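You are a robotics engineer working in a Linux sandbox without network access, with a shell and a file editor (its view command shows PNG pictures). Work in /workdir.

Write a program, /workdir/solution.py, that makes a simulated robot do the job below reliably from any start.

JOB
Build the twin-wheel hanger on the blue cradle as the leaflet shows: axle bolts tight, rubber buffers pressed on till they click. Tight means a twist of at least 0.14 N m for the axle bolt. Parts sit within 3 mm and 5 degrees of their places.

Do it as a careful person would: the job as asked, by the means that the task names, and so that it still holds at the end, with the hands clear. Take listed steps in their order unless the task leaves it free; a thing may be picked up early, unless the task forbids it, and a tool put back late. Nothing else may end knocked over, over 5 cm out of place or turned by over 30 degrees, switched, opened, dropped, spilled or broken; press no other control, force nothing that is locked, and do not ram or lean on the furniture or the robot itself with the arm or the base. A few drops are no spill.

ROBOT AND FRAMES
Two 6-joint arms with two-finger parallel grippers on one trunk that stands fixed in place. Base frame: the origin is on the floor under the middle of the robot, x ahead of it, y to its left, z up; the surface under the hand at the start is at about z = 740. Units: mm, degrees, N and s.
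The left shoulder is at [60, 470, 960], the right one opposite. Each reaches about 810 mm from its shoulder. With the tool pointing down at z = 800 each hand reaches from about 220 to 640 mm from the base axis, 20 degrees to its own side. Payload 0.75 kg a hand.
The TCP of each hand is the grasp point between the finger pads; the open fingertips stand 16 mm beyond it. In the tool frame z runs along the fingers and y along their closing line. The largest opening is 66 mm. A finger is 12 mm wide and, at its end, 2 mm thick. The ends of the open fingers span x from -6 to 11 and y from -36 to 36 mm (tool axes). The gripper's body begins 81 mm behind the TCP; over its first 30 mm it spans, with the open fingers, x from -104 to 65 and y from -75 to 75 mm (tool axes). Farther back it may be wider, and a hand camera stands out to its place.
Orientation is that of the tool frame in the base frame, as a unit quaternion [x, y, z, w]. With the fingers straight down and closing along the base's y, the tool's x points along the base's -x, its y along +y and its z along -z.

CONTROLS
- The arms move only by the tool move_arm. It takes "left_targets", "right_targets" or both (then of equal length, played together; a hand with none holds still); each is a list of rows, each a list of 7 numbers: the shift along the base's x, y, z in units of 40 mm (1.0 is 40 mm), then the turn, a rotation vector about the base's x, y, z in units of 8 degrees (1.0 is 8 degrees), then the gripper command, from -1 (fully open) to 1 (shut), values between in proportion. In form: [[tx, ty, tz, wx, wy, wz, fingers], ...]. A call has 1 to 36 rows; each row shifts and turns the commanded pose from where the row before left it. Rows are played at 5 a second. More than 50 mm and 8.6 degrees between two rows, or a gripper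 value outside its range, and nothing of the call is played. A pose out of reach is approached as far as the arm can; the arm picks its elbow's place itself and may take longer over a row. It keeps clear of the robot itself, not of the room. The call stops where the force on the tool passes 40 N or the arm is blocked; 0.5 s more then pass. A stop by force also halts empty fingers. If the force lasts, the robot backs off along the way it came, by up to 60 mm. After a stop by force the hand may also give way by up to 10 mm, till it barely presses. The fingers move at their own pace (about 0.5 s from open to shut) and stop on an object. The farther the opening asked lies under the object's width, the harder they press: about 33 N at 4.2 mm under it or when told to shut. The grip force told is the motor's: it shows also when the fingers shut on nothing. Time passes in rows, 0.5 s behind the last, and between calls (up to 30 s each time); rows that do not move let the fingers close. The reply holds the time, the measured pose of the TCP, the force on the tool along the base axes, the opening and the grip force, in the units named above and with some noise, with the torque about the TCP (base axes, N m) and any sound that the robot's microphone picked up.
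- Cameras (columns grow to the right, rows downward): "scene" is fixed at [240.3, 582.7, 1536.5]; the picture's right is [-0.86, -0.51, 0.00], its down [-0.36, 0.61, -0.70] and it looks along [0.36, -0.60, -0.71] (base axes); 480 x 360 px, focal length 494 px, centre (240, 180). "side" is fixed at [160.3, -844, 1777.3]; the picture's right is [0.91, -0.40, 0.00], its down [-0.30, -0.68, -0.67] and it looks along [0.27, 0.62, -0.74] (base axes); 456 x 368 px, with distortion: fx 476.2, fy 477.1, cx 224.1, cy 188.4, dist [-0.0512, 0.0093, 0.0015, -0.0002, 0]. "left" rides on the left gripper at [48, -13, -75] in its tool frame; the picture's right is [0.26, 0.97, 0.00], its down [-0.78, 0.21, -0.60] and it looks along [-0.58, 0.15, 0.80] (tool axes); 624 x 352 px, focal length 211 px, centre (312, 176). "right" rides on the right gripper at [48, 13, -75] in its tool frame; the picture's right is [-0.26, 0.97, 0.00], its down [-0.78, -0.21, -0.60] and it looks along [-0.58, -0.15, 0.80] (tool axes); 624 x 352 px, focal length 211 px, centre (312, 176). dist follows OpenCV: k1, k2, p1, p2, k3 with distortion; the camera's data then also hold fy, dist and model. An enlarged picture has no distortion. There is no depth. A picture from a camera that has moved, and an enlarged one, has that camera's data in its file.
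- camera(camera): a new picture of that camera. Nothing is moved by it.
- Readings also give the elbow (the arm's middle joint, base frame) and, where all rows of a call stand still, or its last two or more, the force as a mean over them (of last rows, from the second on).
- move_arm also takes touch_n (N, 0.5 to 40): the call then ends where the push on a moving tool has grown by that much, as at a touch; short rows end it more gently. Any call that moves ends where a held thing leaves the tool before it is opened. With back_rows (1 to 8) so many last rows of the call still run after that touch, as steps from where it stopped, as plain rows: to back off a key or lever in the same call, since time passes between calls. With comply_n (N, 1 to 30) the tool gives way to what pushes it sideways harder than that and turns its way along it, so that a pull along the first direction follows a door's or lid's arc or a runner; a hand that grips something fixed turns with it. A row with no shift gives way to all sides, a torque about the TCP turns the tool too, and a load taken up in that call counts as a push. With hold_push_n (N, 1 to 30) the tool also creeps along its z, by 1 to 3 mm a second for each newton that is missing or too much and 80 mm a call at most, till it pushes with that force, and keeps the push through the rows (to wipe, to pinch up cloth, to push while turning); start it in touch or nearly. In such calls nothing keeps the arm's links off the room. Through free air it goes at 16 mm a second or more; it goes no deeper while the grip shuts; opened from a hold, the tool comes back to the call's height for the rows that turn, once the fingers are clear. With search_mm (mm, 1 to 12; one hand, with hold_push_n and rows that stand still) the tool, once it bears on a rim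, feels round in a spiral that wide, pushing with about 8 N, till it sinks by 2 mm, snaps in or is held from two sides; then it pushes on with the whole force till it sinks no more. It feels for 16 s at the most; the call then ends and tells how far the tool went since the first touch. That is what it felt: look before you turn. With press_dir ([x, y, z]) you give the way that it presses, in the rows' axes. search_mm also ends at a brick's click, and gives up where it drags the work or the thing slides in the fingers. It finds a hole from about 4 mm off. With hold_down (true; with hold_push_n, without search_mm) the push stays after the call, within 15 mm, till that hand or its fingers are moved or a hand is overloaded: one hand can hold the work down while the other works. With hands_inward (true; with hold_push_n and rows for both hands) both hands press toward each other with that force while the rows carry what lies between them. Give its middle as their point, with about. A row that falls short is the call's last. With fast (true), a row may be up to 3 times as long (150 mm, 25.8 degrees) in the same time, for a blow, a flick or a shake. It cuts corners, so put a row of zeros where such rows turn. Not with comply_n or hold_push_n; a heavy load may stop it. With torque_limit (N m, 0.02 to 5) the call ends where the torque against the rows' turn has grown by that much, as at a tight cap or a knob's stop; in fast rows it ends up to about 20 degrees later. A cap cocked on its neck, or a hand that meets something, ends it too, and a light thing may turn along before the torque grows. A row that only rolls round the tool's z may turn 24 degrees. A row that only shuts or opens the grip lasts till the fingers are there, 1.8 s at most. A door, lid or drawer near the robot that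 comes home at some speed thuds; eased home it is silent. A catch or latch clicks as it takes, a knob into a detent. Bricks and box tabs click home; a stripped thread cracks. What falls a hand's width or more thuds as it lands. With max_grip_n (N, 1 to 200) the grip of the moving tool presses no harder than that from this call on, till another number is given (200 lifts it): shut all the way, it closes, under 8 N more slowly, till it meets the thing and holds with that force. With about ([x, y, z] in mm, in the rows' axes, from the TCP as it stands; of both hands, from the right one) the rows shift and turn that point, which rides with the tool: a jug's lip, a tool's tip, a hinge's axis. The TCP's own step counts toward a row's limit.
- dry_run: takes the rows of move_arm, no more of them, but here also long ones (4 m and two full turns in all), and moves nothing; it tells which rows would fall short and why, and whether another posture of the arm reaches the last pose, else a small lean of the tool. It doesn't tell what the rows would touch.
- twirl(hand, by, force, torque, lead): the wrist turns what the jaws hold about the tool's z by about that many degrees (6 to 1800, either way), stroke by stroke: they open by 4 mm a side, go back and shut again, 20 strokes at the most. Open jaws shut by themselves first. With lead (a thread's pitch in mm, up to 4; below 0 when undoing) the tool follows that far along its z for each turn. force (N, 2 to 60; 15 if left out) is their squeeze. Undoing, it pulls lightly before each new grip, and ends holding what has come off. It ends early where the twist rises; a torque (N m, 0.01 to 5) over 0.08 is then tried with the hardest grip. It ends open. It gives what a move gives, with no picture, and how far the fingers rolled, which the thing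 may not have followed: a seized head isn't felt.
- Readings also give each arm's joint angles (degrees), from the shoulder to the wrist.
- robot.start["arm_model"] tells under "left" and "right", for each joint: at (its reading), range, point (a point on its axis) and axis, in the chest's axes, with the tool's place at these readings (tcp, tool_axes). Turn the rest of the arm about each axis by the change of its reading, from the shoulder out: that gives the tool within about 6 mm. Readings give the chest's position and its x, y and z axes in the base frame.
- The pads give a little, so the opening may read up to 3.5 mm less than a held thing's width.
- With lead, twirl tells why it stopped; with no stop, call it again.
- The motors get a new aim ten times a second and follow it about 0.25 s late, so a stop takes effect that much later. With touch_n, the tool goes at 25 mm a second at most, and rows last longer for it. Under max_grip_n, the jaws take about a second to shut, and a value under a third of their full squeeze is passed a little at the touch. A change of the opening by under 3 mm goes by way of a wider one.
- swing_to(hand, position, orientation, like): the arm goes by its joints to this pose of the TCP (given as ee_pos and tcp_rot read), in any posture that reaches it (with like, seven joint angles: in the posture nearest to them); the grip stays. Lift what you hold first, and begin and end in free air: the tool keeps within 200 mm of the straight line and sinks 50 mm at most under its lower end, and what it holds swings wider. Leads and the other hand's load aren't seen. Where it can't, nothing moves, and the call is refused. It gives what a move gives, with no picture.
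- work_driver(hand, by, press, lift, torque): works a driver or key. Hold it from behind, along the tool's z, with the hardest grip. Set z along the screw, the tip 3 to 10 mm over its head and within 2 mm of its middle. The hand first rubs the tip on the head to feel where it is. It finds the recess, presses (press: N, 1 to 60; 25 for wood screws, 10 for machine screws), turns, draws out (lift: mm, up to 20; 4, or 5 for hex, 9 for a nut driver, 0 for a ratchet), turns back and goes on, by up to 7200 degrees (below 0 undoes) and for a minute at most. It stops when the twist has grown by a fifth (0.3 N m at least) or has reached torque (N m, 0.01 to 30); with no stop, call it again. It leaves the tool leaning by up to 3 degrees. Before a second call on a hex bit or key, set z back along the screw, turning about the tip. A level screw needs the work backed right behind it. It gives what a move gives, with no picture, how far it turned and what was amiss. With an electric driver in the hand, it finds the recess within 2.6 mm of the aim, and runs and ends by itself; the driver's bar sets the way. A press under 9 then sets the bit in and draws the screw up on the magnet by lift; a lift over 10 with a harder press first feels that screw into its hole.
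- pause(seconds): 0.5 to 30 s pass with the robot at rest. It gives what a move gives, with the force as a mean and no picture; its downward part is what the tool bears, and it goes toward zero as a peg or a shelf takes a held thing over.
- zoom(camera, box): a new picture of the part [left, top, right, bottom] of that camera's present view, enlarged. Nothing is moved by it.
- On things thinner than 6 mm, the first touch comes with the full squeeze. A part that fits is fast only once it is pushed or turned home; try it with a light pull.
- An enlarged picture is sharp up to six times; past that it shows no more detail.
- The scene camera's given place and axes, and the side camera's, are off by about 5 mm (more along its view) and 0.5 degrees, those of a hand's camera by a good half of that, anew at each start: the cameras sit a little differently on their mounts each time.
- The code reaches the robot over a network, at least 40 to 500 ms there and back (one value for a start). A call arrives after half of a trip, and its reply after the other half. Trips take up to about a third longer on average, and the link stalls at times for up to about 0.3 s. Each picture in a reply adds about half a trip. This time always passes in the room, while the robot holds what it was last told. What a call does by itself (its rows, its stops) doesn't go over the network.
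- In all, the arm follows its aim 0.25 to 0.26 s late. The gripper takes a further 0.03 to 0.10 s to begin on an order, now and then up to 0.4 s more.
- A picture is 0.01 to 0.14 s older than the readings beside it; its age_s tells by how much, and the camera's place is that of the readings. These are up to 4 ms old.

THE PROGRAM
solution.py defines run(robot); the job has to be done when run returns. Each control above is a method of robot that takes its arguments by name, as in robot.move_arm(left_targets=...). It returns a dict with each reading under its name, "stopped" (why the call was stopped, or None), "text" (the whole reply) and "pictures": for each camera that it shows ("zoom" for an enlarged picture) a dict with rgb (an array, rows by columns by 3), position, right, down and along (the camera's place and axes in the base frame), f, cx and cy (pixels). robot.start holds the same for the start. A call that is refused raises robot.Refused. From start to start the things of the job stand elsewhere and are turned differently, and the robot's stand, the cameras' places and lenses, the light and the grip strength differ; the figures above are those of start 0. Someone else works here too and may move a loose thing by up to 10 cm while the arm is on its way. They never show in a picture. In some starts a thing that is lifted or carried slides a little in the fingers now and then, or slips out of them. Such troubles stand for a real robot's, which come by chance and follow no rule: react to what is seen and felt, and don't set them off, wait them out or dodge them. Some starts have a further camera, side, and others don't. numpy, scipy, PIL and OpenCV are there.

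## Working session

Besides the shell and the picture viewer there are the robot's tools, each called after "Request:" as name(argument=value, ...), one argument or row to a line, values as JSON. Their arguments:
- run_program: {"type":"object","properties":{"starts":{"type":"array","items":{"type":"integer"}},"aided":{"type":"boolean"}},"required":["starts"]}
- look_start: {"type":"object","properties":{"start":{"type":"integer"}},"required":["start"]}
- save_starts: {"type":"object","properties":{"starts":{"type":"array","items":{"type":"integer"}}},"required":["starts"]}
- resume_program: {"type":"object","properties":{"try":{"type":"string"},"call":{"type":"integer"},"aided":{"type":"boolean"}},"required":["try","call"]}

Start 0 reads:
time: 0.0
left_ee_pos: [282.7, 59.9, 1053.8]
left_tcp_rot: [0.003, 1.0, 0.011, -0.006]
left_wrist_force: [0.9, 0.1, -0.4]
left_moment: [0.0, 0.02, -0.01]
left_gripper_width: 65.9
left_finger_force: 0.1
left_joint angles: [61.5, 23.5, 0.0, 58.4, 0.1, 99.4, 61.2]
left_elbow: [143.1, 317.1, 1211.1]
right_ee_pos: [374.3, -311.2, 1041.1]
right_tcp_rot: [-0.002, 1.0, -0.004, -0.008]
right_wrist_force: [0.1, -0.3, -0.5]
right_moment: [-0.01, 0.02, -0.01]
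right_gripper_width: 65.9
right_finger_force: 0.1
right_joint angles: [26.8, -0.6, 0.0, 94.3, 0.0, 87.4, 26.6]
right_elbow: [110.0, -444.1, 1261.2]
chest position: [-0.1, -0.3, 960.0]
chest axes: [[1.0, 0.0, 0.0], [0.0, 1.0, 0.0], [0.0, 0.0, 1.0]]
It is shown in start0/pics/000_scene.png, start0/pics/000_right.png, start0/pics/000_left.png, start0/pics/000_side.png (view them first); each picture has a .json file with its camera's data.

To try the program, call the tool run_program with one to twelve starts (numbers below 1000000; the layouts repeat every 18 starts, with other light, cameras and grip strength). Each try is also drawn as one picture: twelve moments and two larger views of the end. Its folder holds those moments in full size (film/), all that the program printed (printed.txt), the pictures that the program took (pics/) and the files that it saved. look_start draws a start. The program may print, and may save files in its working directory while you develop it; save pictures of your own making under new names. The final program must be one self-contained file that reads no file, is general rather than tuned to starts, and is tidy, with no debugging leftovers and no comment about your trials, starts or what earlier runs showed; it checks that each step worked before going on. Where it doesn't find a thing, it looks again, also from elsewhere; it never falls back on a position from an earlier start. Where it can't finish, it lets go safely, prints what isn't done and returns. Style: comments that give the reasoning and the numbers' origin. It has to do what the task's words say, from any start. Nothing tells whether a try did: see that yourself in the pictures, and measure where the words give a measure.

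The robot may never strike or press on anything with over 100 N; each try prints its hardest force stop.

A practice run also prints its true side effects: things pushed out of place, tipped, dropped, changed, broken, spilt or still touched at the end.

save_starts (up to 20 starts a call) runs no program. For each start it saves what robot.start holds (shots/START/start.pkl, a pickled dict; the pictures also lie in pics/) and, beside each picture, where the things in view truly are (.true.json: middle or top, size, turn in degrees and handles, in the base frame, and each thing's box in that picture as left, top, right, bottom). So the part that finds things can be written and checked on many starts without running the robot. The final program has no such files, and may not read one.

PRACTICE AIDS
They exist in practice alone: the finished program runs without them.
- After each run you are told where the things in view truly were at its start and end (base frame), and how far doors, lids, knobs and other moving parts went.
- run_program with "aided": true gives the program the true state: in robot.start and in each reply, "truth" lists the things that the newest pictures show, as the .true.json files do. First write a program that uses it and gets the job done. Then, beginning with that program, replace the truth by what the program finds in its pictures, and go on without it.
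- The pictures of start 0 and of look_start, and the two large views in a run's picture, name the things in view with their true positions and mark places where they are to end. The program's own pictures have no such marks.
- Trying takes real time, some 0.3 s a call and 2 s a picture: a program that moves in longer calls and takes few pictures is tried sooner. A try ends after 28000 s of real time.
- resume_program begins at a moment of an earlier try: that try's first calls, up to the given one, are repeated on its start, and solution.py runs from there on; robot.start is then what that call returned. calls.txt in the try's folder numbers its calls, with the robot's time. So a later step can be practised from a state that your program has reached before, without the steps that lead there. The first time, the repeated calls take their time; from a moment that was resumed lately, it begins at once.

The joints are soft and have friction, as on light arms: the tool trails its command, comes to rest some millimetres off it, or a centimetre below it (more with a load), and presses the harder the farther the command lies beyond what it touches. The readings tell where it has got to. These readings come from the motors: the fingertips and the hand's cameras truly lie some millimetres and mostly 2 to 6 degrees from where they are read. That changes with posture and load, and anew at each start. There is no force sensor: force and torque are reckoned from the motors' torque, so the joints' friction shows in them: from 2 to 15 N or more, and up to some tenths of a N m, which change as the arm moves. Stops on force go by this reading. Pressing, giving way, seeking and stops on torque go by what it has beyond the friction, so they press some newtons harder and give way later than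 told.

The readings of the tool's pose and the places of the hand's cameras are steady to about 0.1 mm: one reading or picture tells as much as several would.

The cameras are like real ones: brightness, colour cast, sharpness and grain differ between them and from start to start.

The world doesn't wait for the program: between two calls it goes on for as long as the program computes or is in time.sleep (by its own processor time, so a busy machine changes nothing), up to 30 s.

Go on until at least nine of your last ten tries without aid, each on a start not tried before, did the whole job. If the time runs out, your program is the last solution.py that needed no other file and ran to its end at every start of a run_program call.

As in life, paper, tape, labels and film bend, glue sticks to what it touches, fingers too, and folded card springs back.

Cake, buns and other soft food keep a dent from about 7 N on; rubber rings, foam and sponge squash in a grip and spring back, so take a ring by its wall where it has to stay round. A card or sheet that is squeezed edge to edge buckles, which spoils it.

```bash
cd /workdir; ls -laR . | head -60; cat start0/pics/*.json | head -100; nproc; python3 -V
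```

```text
.:
total 16
drwxr-xr-x  4 agent agent 4096 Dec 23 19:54 .
drwxr-xr-x 22 root  root  4096 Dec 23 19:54 ..
drwxr-xr-x  2 agent agent 4096 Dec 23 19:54 pics
drwxr-xr-x  3 agent agent 4096 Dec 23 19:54 start0

./pics:
total 8
drwxr-xr-x 2 agent agent 4096 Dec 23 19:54 .
drwxr-xr-x 4 agent agent 4096 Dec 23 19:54 ..

./start0:
total 12
drwxr-xr-x 3 agent agent 4096 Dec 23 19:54 .
drwxr-xr-x 4 agent agent 4096 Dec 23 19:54 ..
drwxr-xr-x 2 agent agent 4096 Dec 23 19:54 pics

./start0/pics:
total 1224
drwxr-xr-x 2 agent agent   4096 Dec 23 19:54 .
drwxr-xr-x 3 agent agent   4096 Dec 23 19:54 ..
-rw-r--r-- 1 agent agent    195 Jan  1  1970 000_left.json
-rw-r--r-- 1 agent agent 310817 Jan  1  1970 000_left.png
-rw-r--r-- 1 agent agent    198 Jan  1  1970 000_right.json
-rw-r--r-- 1 agent agent 304934 Jan  1  1970 000_right.png
-rw-r--r-- 1 agent agent    196 Jan  1  1970 000_scene.json
-rw-r--r-- 1 agent agent 291337 Jan  1  1970 000_scene.png
-rw-r--r-- 1 agent agent    275 Jan  1  1970 000_side.json
-rw-r--r-- 1 agent agent 312404 Jan  1  1970 000_side.png
{"position": [235.4, 45.9, 1128.6], "right": [-0.2518, 0.9676, 0.0216], "down": [0.7829, 0.1905, 0.5923], "along": [0.5689, 0.1661, -0.8054], "f": 211.2, "cx": 312.0, "cy": 176.0, "age_s": 0.076}{"position": [328.2, -298.4, 1115.6], "right": [0.252, 0.9677, -0.0139], "down": [0.7857, -0.1963, 0.5866], "along": [0.5648, -0.1588, -0.8098], "f": 211.2, "cx": 312.0, "cy": 176.0, "age_s": 0.097}{"position": [240.3, 582.7, 1536.5], "right": [-0.8605, -0.5095, 0.0], "down": [-0.3629, 0.6129, -0.7019], "along": [0.3576, -0.604, -0.7122], "f": 494.5, "cx": 240.0, "cy": 180.0, "age_s": 0.104}{"position": [160.3, -844.0, 1777.3], "right": [0.9149, -0.4038, 0.0], "down": [-0.2987, -0.6767, -0.673], "along": [0.2717, 0.6157,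 -0.7397], "f": 476.2, "cx": 224.1, "cy": 188.4, "fy": 477.1, "dist": [-0.0512, 0.0093, 0.0015, -0.0002, 0], "model": "radial", "age_s": 0.071}2
Python 3.13.15
```

View /workdir/start0/pics/000_scene.png

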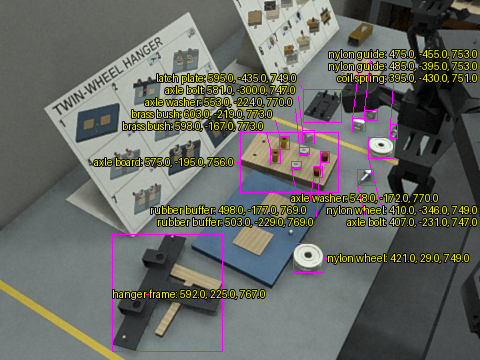

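View /workdir/start0/pics/000_right.png

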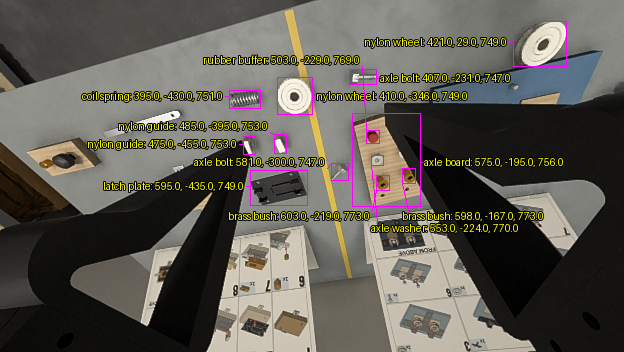

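View /workdir/start0/pics/000_left.png

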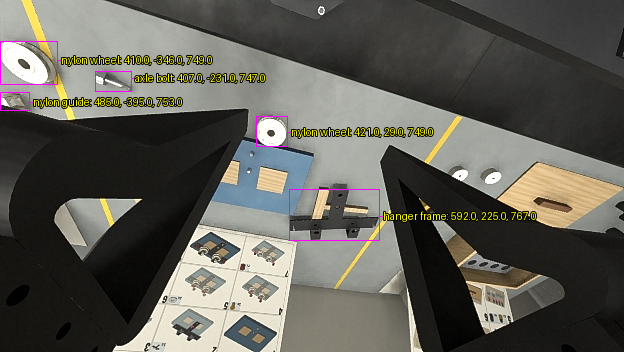

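View /workdir/start0/pics/000_side.png

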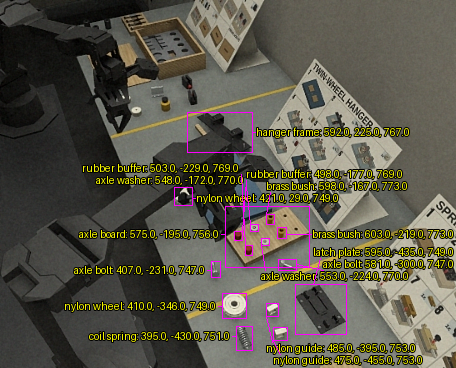

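Request:
save_starts(
  starts=[0,1,2,3,4,5,6,7,8,9,10,11,12,13,14,15,16,17],
)

```text
shots/0: start.pkl, pics/000_scene.true.json, pics/000_right.true.json, pics/000_left.true.json, pics/000_side.true.json
shots/1: start.pkl, pics/000_scene.true.json, pics/000_right.true.json, pics/000_left.true.json, pics/000_side.true.json
shots/2: start.pkl, pics/000_scene.true.json, pics/000_right.true.json, pics/000_left.true.json, pics/000_side.true.json
shots/3: start.pkl, pics/000_scene.true.json, pics/000_right.true.json, pics/000_left.true.json, pics/000_side.true.json
shots/4: start.pkl, pics/000_scene.true.json, pics/000_right.true.json, pics/000_left.true.json, pics/000_side.true.json
shots/5: start.pkl, pics/000_scene.true.json, pics/000_right.true.json, pics/000_left.true.json, pics/000_side.true.json
shots/6: start.pkl, pics/000_scene.true.json, pics/000_right.true.json, pics/000_left.true.json, pics/000_side.true.json
shots/7: start.pkl, pics/000_scene.true.json, pics/000_right.true.json, pics/000_left.true.json, pics/000_side.true.json
shots/8: start.pkl, pics/000_scene.true.json, pics/000_right.true.json, pics/000_left.true.json, pics/000_side.true.json
shots/9: start.pkl, pics/000_scene.true.json, pics/000_right.true.json, pics/000_left.true.json, pics/000_side.true.json
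shots/10: start.pkl, pics/000_scene.true.json, pics/000_right.true.json, pics/000_left.true.json, pics/000_side.true.json
shots/11: start.pkl, pics/000_scene.true.json, pics/000_right.true.json, pics/000_left.true.json, pics/000_side.true.json
shots/12: start.pkl, pics/000_scene.true.json, pics/000_right.true.json, pics/000_left.true.json, pics/000_side.true.json
shots/13: start.pkl, pics/000_scene.true.json, pics/000_right.true.json, pics/000_left.true.json, pics/000_side.true.json
shots/14: start.pkl, pics/000_scene.true.json, pics/000_right.true.json, pics/000_left.true.json, pics/000_side.true.json
shots/15: start.pkl, pics/000_scene.true.json, pics/000_right.true.json, pics/000_left.true.json, pics/000_side.true.json
shots/16: start.pkl, pics/000_scene.true.json, pics/000_right.true.json, pics/000_left.true.json, pics/000_side.true.json
shots/17: start.pkl, pics/000_scene.true.json, pics/000_right.true.json, pics/000_left.true.json, pics/000_side.true.json
```

```bash
cd /workdir; cat > solution.py <<'EOF'
import numpy as np
def run(robot):
    print({k:(v if k not in('pictures',) else list(v)) for k,v in robot.start.items()})
    for box in ([40,10,240,240],[50,60,150,135],[110,30,210,105],[70,110,170,185],[140,80,240,155],[90,160,190,235],[150,120,250,195],[100,225,240,355],[180,170,330,290],[235,120,345,200]):
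        r=robot.zoom(camera='scene',box=box)
        print(r['text'], r['pictures']['zoom']['rgb'].shape)
    for box in ([265,55,420,235],[215,195,320,280],[170,100,270,175]):
        r=robot.zoom(camera='side',box=box)
    for box in ([150,220,300,352],[220,110,390,250]):
        r=robot.zoom(camera='left',box=box)
    for box in ([340,60,440,215],[360,200,560,352]):
        r=robot.zoom(camera='right',box=box)
EOF
```

```text
(no output)
```

Request:
run_program(
  starts=[0],
  aided=true,
)

```text
start 0: the program ran to its end; ended at 7 s after 17 calls; force stops 0; side effects: none; picture: runs/002_start0/film.png
truly, at the start (base frame, mm): hanger frame middle [592.0, 225.0, 767.0], turned -76.0 degrees; nylon wheel middle [421.0, 29.0, 749.0], turned 155.0 degrees; brass bush middle [598.0, -167.0, 773.0], turned -84.0 degrees; axle washer middle [548.0, -172.0, 770.0], turned -84.0 degrees; nylon wheel middle [410.0, -346.0, 749.0], turned 171.0 degrees; brass bush middle [603.0, -219.0, 773.0], turned -84.0 degrees; axle washer middle [553.0, -224.0, 770.0], turned -84.0 degrees; axle bolt middle [581.0, -300.0, 747.0], turned -135.0 degrees; rubber buffer middle [498.0, -177.0, 769.0], turned -84.0 degrees; axle bolt middle [407.0, -231.0, 747.0], turned -14.0 degrees; rubber buffer middle [503.0, -229.0, 769.0], turned -84.0 degrees; coil spring middle [395.0, -430.0, 751.0], turned -95.0 degrees; nylon guide middle [485.0, -395.0, 753.0], turned -84.0 degrees; nylon guide middle [475.0, -455.0, 753.0], turned -98.0 degrees; axle board middle [575.0, -195.0, 756.0], turned -84.0 degrees; latch plate middle [595.0, -435.0, 749.0], turned -87.0 degrees
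truly, at the end (base frame, mm): hanger frame middle [592.0, 225.0, 767.0], turned -76.0 degrees; nylon wheel middle [421.0, 29.0, 749.0], turned 155.0 degrees; brass bush middle [598.0, -167.0, 773.0], turned -84.0 degrees; axle washer middle [548.0, -172.0, 770.0], turned -84.0 degrees; nylon wheel middle [410.0, -346.0, 749.0], turned 171.0 degrees; brass bush middle [603.0, -219.0, 773.0], turned -84.0 degrees; axle washer middle [553.0, -224.0, 770.0], turned -84.0 degrees; axle bolt middle [581.0, -300.0, 747.0], turned -135.0 degrees; rubber buffer middle [498.0, -177.0, 769.0], turned -84.0 degrees; axle bolt middle [407.0, -231.0, 747.0], turned -14.0 degrees; rubber buffer middle [503.0, -229.0, 769.0], turned -84.0 degrees; coil spring middle [395.0, -430.0, 751.0], turned -95.0 degrees; nylon guide middle [485.0, -395.0, 753.0], turned -84.0 degrees; nylon guide middle [475.0, -455.0, 753.0], turned -98.0 degrees; axle board middle [575.0, -195.0, 756.0], turned -84.0 degrees; latch plate middle [595.0, -435.0, 749.0], turned -87.0 degrees
de', 'centre': [475.0, -455.0, 753.0], 'size': [12.0, 26.0, 26.0], 'yaw': -98.0, 'tilt': 0, 'foot_top_z': [740.0, 766.0]}, {'name': 'axle board', 'centre': [575.0, -195.0, 756.0], 'size': [104.0, 200.0, 32.0], 'yaw': -84.0, 'tilt': 0, 'foot_top_z': [740.0, 772.0]}, {'name': 'latch plate', 'centre': [595.0, -435.0, 749.0], 'size': [110.0, 70.0, 19.0], 'yaw': -87.0, 'tilt': 0, 'foot_top_z': [740.0, 759.0]}], 'pictures': ['scene', 'right', 'left', 'side'], 'arm_model': {'left': {'at': [61.47, 23.52, 0.0, 58.39, 0.05, 99.44, 61.16], 'range': [[-175.0, 175.0], [-104.0, 70.0], [0.0, 0.0], [2.0, 178.0], [-175.0, 175.0], [-105.0, 126.0], [-175.0, 175.0]], 'point': [[60.0, 470.0, -48.1], [60.0, 470.0, 0.0], [60.0, 470.0, 0.0], [143.3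, 316.8, 251.3], [237.8, 142.9, 279.4], [285.1, 55.9, 293.5], [283.9, 58.0, 188.8]], 'axis': [[0.0, 0.0, -1.0], [0.8786, 0.4776, 0.0], [0.0, 0.0, 0.0], [0.8786, 0.4776, 0.0], [-0.4729, 0.8698, -0.1406], [0.8786, 0.4775, -0.0009], [0.012, -0.0203, 0.9997]], 'slides': [False, False, False, False, False, False, False], 'tcp': [282.8, 59.9, 93.8], 'tool_axes': [[-0.9999, 0.0047, 0.0113], [0.0049, 0.9998, 0.0203], [-0.0113, 0.0203, -0.9997]]}, 'right': {'at': [26.83, -0.58, 0.0, 94.33, -0.03, 87.37, 26.6], 'range': [[-175.0, 175.0], [-104.0, 70.0], [0.0, 0.0], [2.0, 178.0], [-175.0, 175.0], [-105.0, 126.0], [-175.0, 175.0]], 'point': [[60.0, -470.0, -48.0], [60.0, -470.0, 0.0], [60.0, -470.0, 0.0], [110.4, -444.5, 300.6], [288.5, -354.4, 287.5], [377.6, -309.4, 280.9], [375.8, -310.3, 176.2]], 'axis': [[0.0, 0.0, 1.0], [-0.4514, 0.8923, 0.0], [0.0, 0.0, 0.0], [-0.4514, 0.8923, 0.0], [0.8904, 0.4504, -0.0655], [-0.4514, 0.8923, -0.0006], [-0.0173, -0.0094, -0.9998]], 'slides': [False, False, False, False, False, False, False], 'tcp': [374.2, -311.2, 81.2], 'tool_axes': [[-0.9999, -0.0032, 0.0165], [-0.0034, 1.0, -0.0093], [-0.0165, -0.0093, -0.9998]]}}}
1.57 times; it has an f, cx and cy of its own (360, 480, 3)
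4.80 times; it has an f, cx and cy of its own (360, 480, 3)
4.80 times; it has an f, cx and cy of its own (360, 480, 3)
4.80 times; it has an f, cx and cy of its own (360, 480, 3)
4.80 times; it has an f, cx and cy of its own (360, 480, 3)
4.80 times; it has an f, cx and cy of its own (360, 480, 3)
4.80 times; it has an f, cx and cy of its own (360, 480, 3)
2.77 times; it has an f, cx and cy of its own (360, 480, 3)
3.00 times; it has an f, cx and cy of its own (360, 480, 3)
4.36 times; it has an f, cx and cy of its own (360, 480, 3)
```

```bash
cd /workdir; ls runs/002_start0 runs/002_start0/*; cat runs/002_start0/printed.txt | head -c 6000; echo; cat shots/0/pics/000_scene.true.json
```

```text
runs/002_start0/calls.txt
runs/002_start0/film.png
runs/002_start0/printed.txt
runs/002_start0/solution.py

runs/002_start0:
calls.txt
film
film.png
pics
printed.txt
solution.py

runs/002_start0/film:
00_0s.png
01_0s.png
02_0s.png
03_5s.png
04_5s.png
05_5s.png
06_5s.png
07_5s.png
08_5s.png
09_7s.png
10_7s.png
11_7s.png

runs/002_start0/pics:
000_left.json
000_left.png
000_right.json
000_right.png
000_scene.json
000_scene.png
000_side.json
000_side.png
001_zoom.json
001_zoom.png
002_zoom.json
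002_zoom.png
003_zoom.json
003_zoom.png
004_zoom.json
004_zoom.png
005_zoom.json
005_zoom.png
006_zoom.json
006_zoom.png
007_zoom.json
007_zoom.png
008_zoom.json
008_zoom.png
009_zoom.json
009_zoom.png
010_zoom.json
010_zoom.png
011_zoom.json
011_zoom.png
012_zoom.json
012_zoom.png
013_zoom.json
013_zoom.png
014_zoom.json
014_zoom.png
016_zoom.json
016_zoom.png
017_zoom.json
017_zoom.png
018_zoom.json
018_zoom.png
{'stopped': None, 'text': 'time: 0.0\nleft_ee_pos: [282.7, 59.9, 1053.8]\nleft_tcp_rot: [0.003, 1.0, 0.011, -0.006]\nleft_wrist_force: [0.9, 0.1, -0.4]\nleft_moment: [0.0, 0.02, -0.01]\nleft_gripper_width: 65.9\nleft_finger_force: 0.1\nleft_joint angles: [61.5, 23.5, 0.0, 58.4, 0.1, 99.4, 61.2]\nleft_elbow: [143.1, 317.1, 1211.1]\nright_ee_pos: [374.3, -311.2, 1041.1]\nright_tcp_rot: [-0.002, 1.0, -0.004, -0.008]\nright_wrist_force: [0.1, -0.3, -0.5]\nright_moment: [-0.01, 0.02, -0.01]\nright_gripper_width: 65.9\nright_finger_force: 0.1\nright_joint angles: [26.8, -0.6, 0.0, 94.3, 0.0, 87.4, 26.6]\nright_elbow: [110.0, -444.1, 1261.2]\nchest position: [-0.1, -0.3, 960.0]\nchest axes: [[1.0, 0.0, 0.0], [0.0, 1.0, 0.0], [0.0, 0.0, 1.0]]', 'time': 0.0, 'left_ee_pos': [282.7, 59.9, 1053.8], 'left_tcp_rot': [0.003, 1.0, 0.011, -0.006], 'left_wrist_force': [0.9, 0.1, -0.4], 'left_moment': [0.0, 0.02, -0.01], 'left_gripper_width': 65.9, 'left_finger_force': 0.1, 'left_joint angles': [61.5, 23.5, 0.0, 58.4, 0.1, 99.4, 61.2], 'left_elbow': [143.1, 317.1, 1211.1], 'right_ee_pos': [374.3, -311.2, 1041.1], 'right_tcp_rot': [-0.002, 1.0, -0.004, -0.008], 'right_wrist_force': [0.1, -0.3, -0.5], 'right_moment': [-0.01, 0.02, -0.01], 'right_gripper_width': 65.9, 'right_finger_force': 0.1, 'right_joint angles': [26.8, -0.6, 0.0, 94.3, 0.0, 87.4, 26.6], 'right_elbow': [110.0, -444.1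, 1261.2], 'chest position': [-0.1, -0.3, 960.0], 'chest axes': [[1.0, 0.0, 0.0], [0.0, 1.0, 0.0], [0.0, 0.0, 1.0]], 'truth': [{'name': 'hanger frame', 'centre': [592.0, 225.0, 767.0], 'size': [236.0, 163.0, 28.0], 'yaw': -76.0, 'tilt': 6, 'foot_top_z': [739.0, 794.0]}, {'name': 'nylon wheel', 'centre': [421.0, 29.0, 749.0], 'size': [56.0, 56.0, 18.0], 'yaw': 155.0, 'tilt': 0, 'foot_top_z': [740.0, 758.0]}, {'name': 'brass bush', 'centre': [598.0, -167.0, 773.0], 'size': [22.0, 22.0, 27.0], 'yaw': -84.0, 'tilt': 0, 'foot_top_z': [760.0, 787.0]}, {'name': 'axle washer', 'centre': [548.0, -172.0, 770.0], 'size': [22.0, 22.0, 2.0], 'yaw': -84.0, 'tilt': 0, 'foot_top_z': [769.0, 771.0]}, {'name': 'nylon wheel', 'centre': [410.0, -346.0, 749.0], 'size': [56.0, 56.0, 18.0], 'yaw': 171.0, 'tilt': 0, 'foot_top_z': [740.0, 758.0]}, {'name': 'brass bush', 'centre': [603.0, -219.0, 773.0], 'size': [22.0, 22.0, 27.0], 'yaw': -84.0, 'tilt': 0, 'foot_top_z': [760.0, 787.0]}, {'name': 'axle washer', 'centre': [553.0, -224.0, 770.0], 'size': [22.0, 22.0, 2.0], 'yaw': -84.0, 'tilt': 0, 'foot_top_z': [769.0, 771.0]}, {'name': 'axle bolt', 'centre': [581.0, -300.0, 747.0], 'size': [22.0, 19.0, 42.0], 'yaw': -135.0, 'tilt': 80, 'foot_top_z': [734.0, 761.0]}, {'name': 'rubber buffer', 'centre': [498.0, -177.0, 769.0], 'size': [18.0, 18.0, 19.0], 'yaw': -84.0, 'tilt': 0, 'foot_top_z': [760.0, 779.0]}, {'name': 'axle bolt', 'centre': [407.0, -231.0, 747.0], 'size': [22.0, 19.0, 42.0], 'yaw': -14.0, 'tilt': 80, 'foot_top_z': [734.0, 761.0]}, {'name': 'rubber buffer', 'centre': [503.0, -229.0, 769.0], 'size': [18.0, 18.0, 19.0], 'yaw': -84.0, 'tilt': 0, 'foot_top_z': [760.0, 779.0]}, {'name': 'coil spring', 'centre': [395.0, -430.0, 751.0], 'size': [46.0, 22.0, 22.0], 'yaw': -95.0, 'tilt': 0, 'foot_top_z':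 [740.0, 762.0]}, {'name': 'nylon guide', 'centre': [485.0, -395.0, 753.0], 'size': [12.0, 26.0, 26.0], 'yaw': -84.0, 'tilt': 0, 'foot_top_z': [740.0, 766.0]}, {'name': 'nylon guide', 'centre': [475.0, -455.0, 753.0], 'size': [12.0, 26.0, 26.0], 'yaw': -98.0, 'tilt': 0, 'foot_top_z': [740.0, 766.0]}, {'name': 'axle board', 'centre': [575.0, -195.0, 756.0], 'size': [104.0, 200.0, 32.0], 'yaw': -84.0, 'tilt': 0, 'foot_top_z': [740.0, 772.0]}, {'name': 'latch plate', 'centre': [595.0, -435.0, 749.0], 'size': [110.0, 70.0, 19.0], 'yaw': -87.0, 'tilt': 0, 'foot_top_z': [740.0, 759.0]}], 'pictures': ['scene', 'right', 'left', 'side'], 'arm_model': {'left': {'at': [61.47, 23.52, 0.0, 58.39, 0.05, 99.44, 61.16], 'range': [[-175.0, 175.0], [-104.0, 70.0], [0.0, 0.0], [2.0, 178.0], [-175.0, 175.0], [-105.0, 126.0], [-175.0, 175.0]], 'point': [[60.0, 470.0, -48.1], [60.0, 470.0, 0.0], [60.0, 470.0, 0.0], [143.3, 316.8, 251.3], [237.8, 142.9, 279.4], [285.1, 55.9, 293.5], [283.9, 58.0, 188.8]], 'axis': [[0.0, 0.0, -1.0], [0.8786, 0.4776, 0.0], [0.0, 0.0, 0.0], [0.8786, 0.4776, 0.0], [-0.4729, 0.8698, -0.1406], [0.8786, 0.4775, -0.0009], [0.012, -0.0203, 0.9997]], 'slides': [False, False, False, False, False, False, False], 'tcp': [282.8, 59.9, 93.8], 'tool_axes': [[-0.9999, 0.0047, 0.0113], [0.0049, 0.9998, 0.0203], [-0.0113, 0.0203, -0.9997]]}, 'right': {'at': [26.83, -0.58, 0.0, 94.33, -0.03, 87.37, 26.6], 'range': [[-175.0, 175.0], [-104.0, 70.0], [0.0, 0.0], [2.0, 178.0], [-175.0, 175.0], [-105.0, 126.0], [-175.0, 175.0]], 'point': [[60.0, -470.0, -48.0], [60.0, -470.0, 0.0], [60.0, -470.0, 0.0], [110.4, -444.5, 300.6], [288.5, -354.4, 287.5], [377.6, -309.4, 280.9], [375.8, -310.3, 176.2]], 'axis': [[0.0, 0.0, 1.0], [-0.4514, 0.8923, 0.0], [0.0, 0.0, 0.0], [-0.4514, 0.8923, 0.0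], [0.8904, 0.4504, -0.0655], [-0.4514, 0.8923, -0.0006], [-0.0173, -0.0094, -0.9998]], 'slides': [False, False, False, False, False, False, False], 'tcp': [374.2, -311.2, 81.2], 'tool_axes': [[-0.9999, -0.0032, 0.0165], [-0.0034, 1.0, -0.0093], [-0.0165, -0.0093, -0.9998]]}}}
1.57 times; it has an f, cx and cy of its own (360, 480, 3)
4.80 times; it has an f, cx and cy of its own (360, 480, 3)
4.80 times; it has an f, cx and cy of its own (360, 480, 3)
4.80 times; it has an f, cx and cy of its own (360, 480, 3)
4.80 times; it has an f, cx and cy of its own (360, 480, 3)
4.80 times; it has an f, cx and cy of its own (360, 480, 3)
4.80 times; it has an f, cx and cy of its own (360, 480, 3)
2.77 times; it has an f, cx and cy of its own (360, 480, 3)
3.00 times; it has an f, cx and cy of its own (360, 480, 3)
4.36 times; it has an f, cx and cy of its own (360, 480, 3)

{"time_s": 0.0, "things": [{"name": "hanger frame", "centre": [592.0, 225.0, 767.0], "size": [236.0, 163.0, 28.0], "yaw": -76.0, "tilt": 6, "foot_top_z": [739.0, 794.0], "box": [112, 234, 222, 351]}, {"name": "nylon wheel", "centre": [421.0, 29.0, 749.0], "size": [56.0, 56.0, 18.0], "yaw": 155.0, "tilt": 0, "foot_top_z": [740.0, 758.0], "box": [293, 243, 323, 272]}, {"name": "brass bush", "centre": [598.0, -167.0, 773.0], "size": [22.0, 22.0, 27.0], "yaw": -84.0, "tilt": 0, "foot_top_z": [760.0, 787.0], "box": [270, 149, 280, 163]}, {"name": "axle washer", "centre": [548.0, -172.0, 770.0], "size": [22.0, 22.0, 2.0], "yaw": -84.0, "tilt": 0, "foot_top_z": [769.0, 771.0], "box": [291, 161, 301, 168]}, {"name": "nylon wheel", "centre": [410.0, -346.0, 749.0], "size": [56.0, 56.0, 18.0], "yaw": 171.0, "tilt": 0, "foot_top_z": [740.0, 758.0], "box": [368, 137, 393, 158]}, {"name": "brass bush", "centre": [603.0, -219.0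, 773.0], "size": [22.0, 22.0, 27.0], "yaw": -84.0, "tilt": 0, "foot_top_z": [760.0, 787.0], "box": [279, 136, 289, 149]}, {"name": "axle washer", "centre": [553.0, -224.0, 770.0], "size": [22.0, 22.0, 2.0], "yaw": -84.0, "tilt": 0, "foot_top_z": [769.0, 771.0], "box": [299, 147, 309, 154]}, {"name": "axle bolt", "centre": [581.0, -300.0, 747.0], "size": [22.0, 19.0, 42.0], "yaw": -135.0, "tilt": 80, "foot_top_z": [734.0, 761.0], "box": [302, 130, 314, 143]}, {"name": "rubber buffer", "centre": [498.0, -177.0, 769.0], "size": [18.0, 18.0, 19.0], "yaw": -84.0, "tilt": 0, "foot_top_z": [760.0, 779.0], "box": [313, 166, 322, 177]}, {"name": "axle bolt", "centre": [407.0, -231.0, 747.0], "size": [22.0, 19.0, 42.0], "yaw": -14.0, "tilt": 80, "foot_top_z": [734.0, 761.0], "box": [357, 169, 373, 185]}, {"name": "rubber buffer", "centre": [503.0, -229.0, 769.0], "size": [18.0, 18.0, 19.0], "yaw": -84.0, "tilt": 0, "foot_top_z": [760.0, 779.0], "box": [320, 151, 329, 162]}, {"name": "coil spring", "centre": [395.0, -430.0, 751.0], "size": [46.0, 22.0, 22.0], "yaw": -95.0, "tilt": 0, "foot_top_z": [740.0, 762.0], "box": [390, 124, 397, 138]}, {"name": "nylon guide", "centre": [485.0, -395.0, 753.0], "size": [12.0, 26.0, 26.0], "yaw": -84.0, "tilt": 0, "foot_top_z": [740.0, 766.0], "box": [352, 118, 365, 131]}, {"name": "nylon guide", "centre": [475.0, -455.0, 753.0], "size": [12.0, 26.0, 26.0], "yaw": -98.0, "tilt": 0, "foot_top_z": [740.0, 766.0], "box": [364, 110, 377, 120]}, {"name": "axle board", "centre": [575.0, -195.0, 756.0], "size": [104.0, 200.0, 32.0], "yaw": -84.0, "tilt": 0, "foot_top_z": [740.0, 772.0], "box": [240, 132, 338, 192]}, {"name": "latch plate", "centre": [595.0, -435.0, 749.0], "size": [110.0, 70.0, 19.0], "yaw": -87.0, "tilt": 0, "foot_top_z": [740.0, 759.0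], "box": [303, 89, 341, 122]}]}
```

View /workdir/runs/002_start0/film.png

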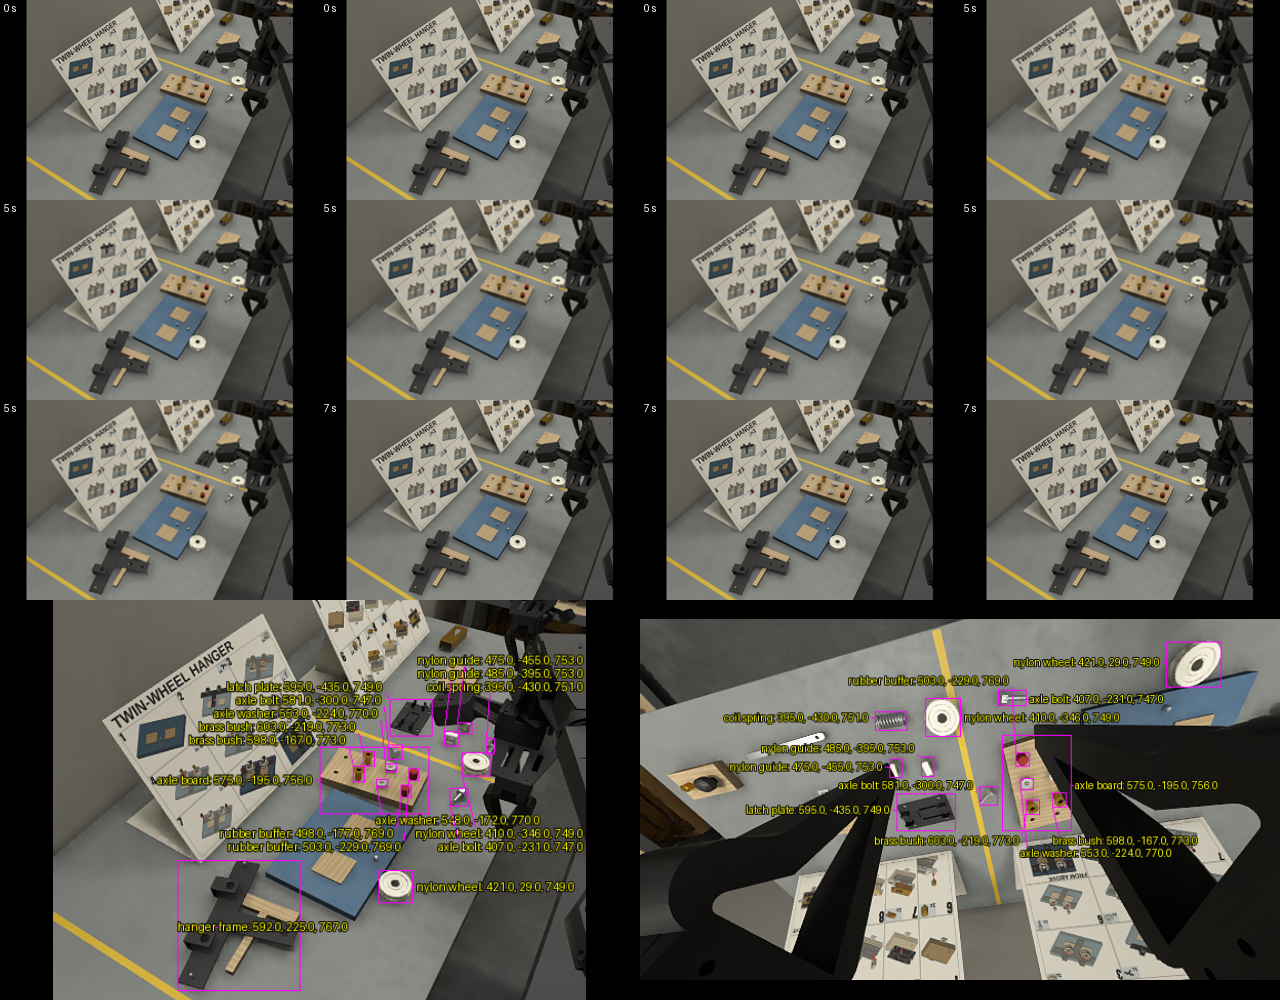

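```bash
cd /workdir; mkdir -p dev; cat > dev/mont.py <<'EOF'
import sys, numpy as np
from PIL import Image, ImageDraw
def mont(files,out,cols=3,scale=1.0):
    ims=[Image.open(f).convert('RGB') for f in files]
    ims=[i.resize((int(i.width*scale),int(i.height*scale)),Image.LANCZOS) if scale!=1 else i for i in ims]
    w=max(i.width for i in ims);h=max(i.height for i in ims)
    rows=(len(ims)+cols-1)//cols
    M=Image.new('RGB',(w*cols,h*rows))
    for k,i in enumerate(ims):
        M.paste(i,(k%cols*w,k//cols*h))
        ImageDraw.Draw(M).text((k%cols*w+2,k//cols*h+2),'/'.join(files[k].split('/')[-3:]).replace('/pics','').replace('.png',''),fill=(255,255,0))
    M.save(out)
if __name__=='__main__':
    mont(sys.argv[4:],sys.argv[1],int(sys.argv[2]),float(sys.argv[3]))
EOF
P=runs/002_start0/pics; python3 dev/mont.py dev/m.png 3 1 $P/00[1-9]_zoom.png;  python3 dev/mont.py dev/m2.png 3 1 $P/01*_zoom.png
```

```text
(no output)
```

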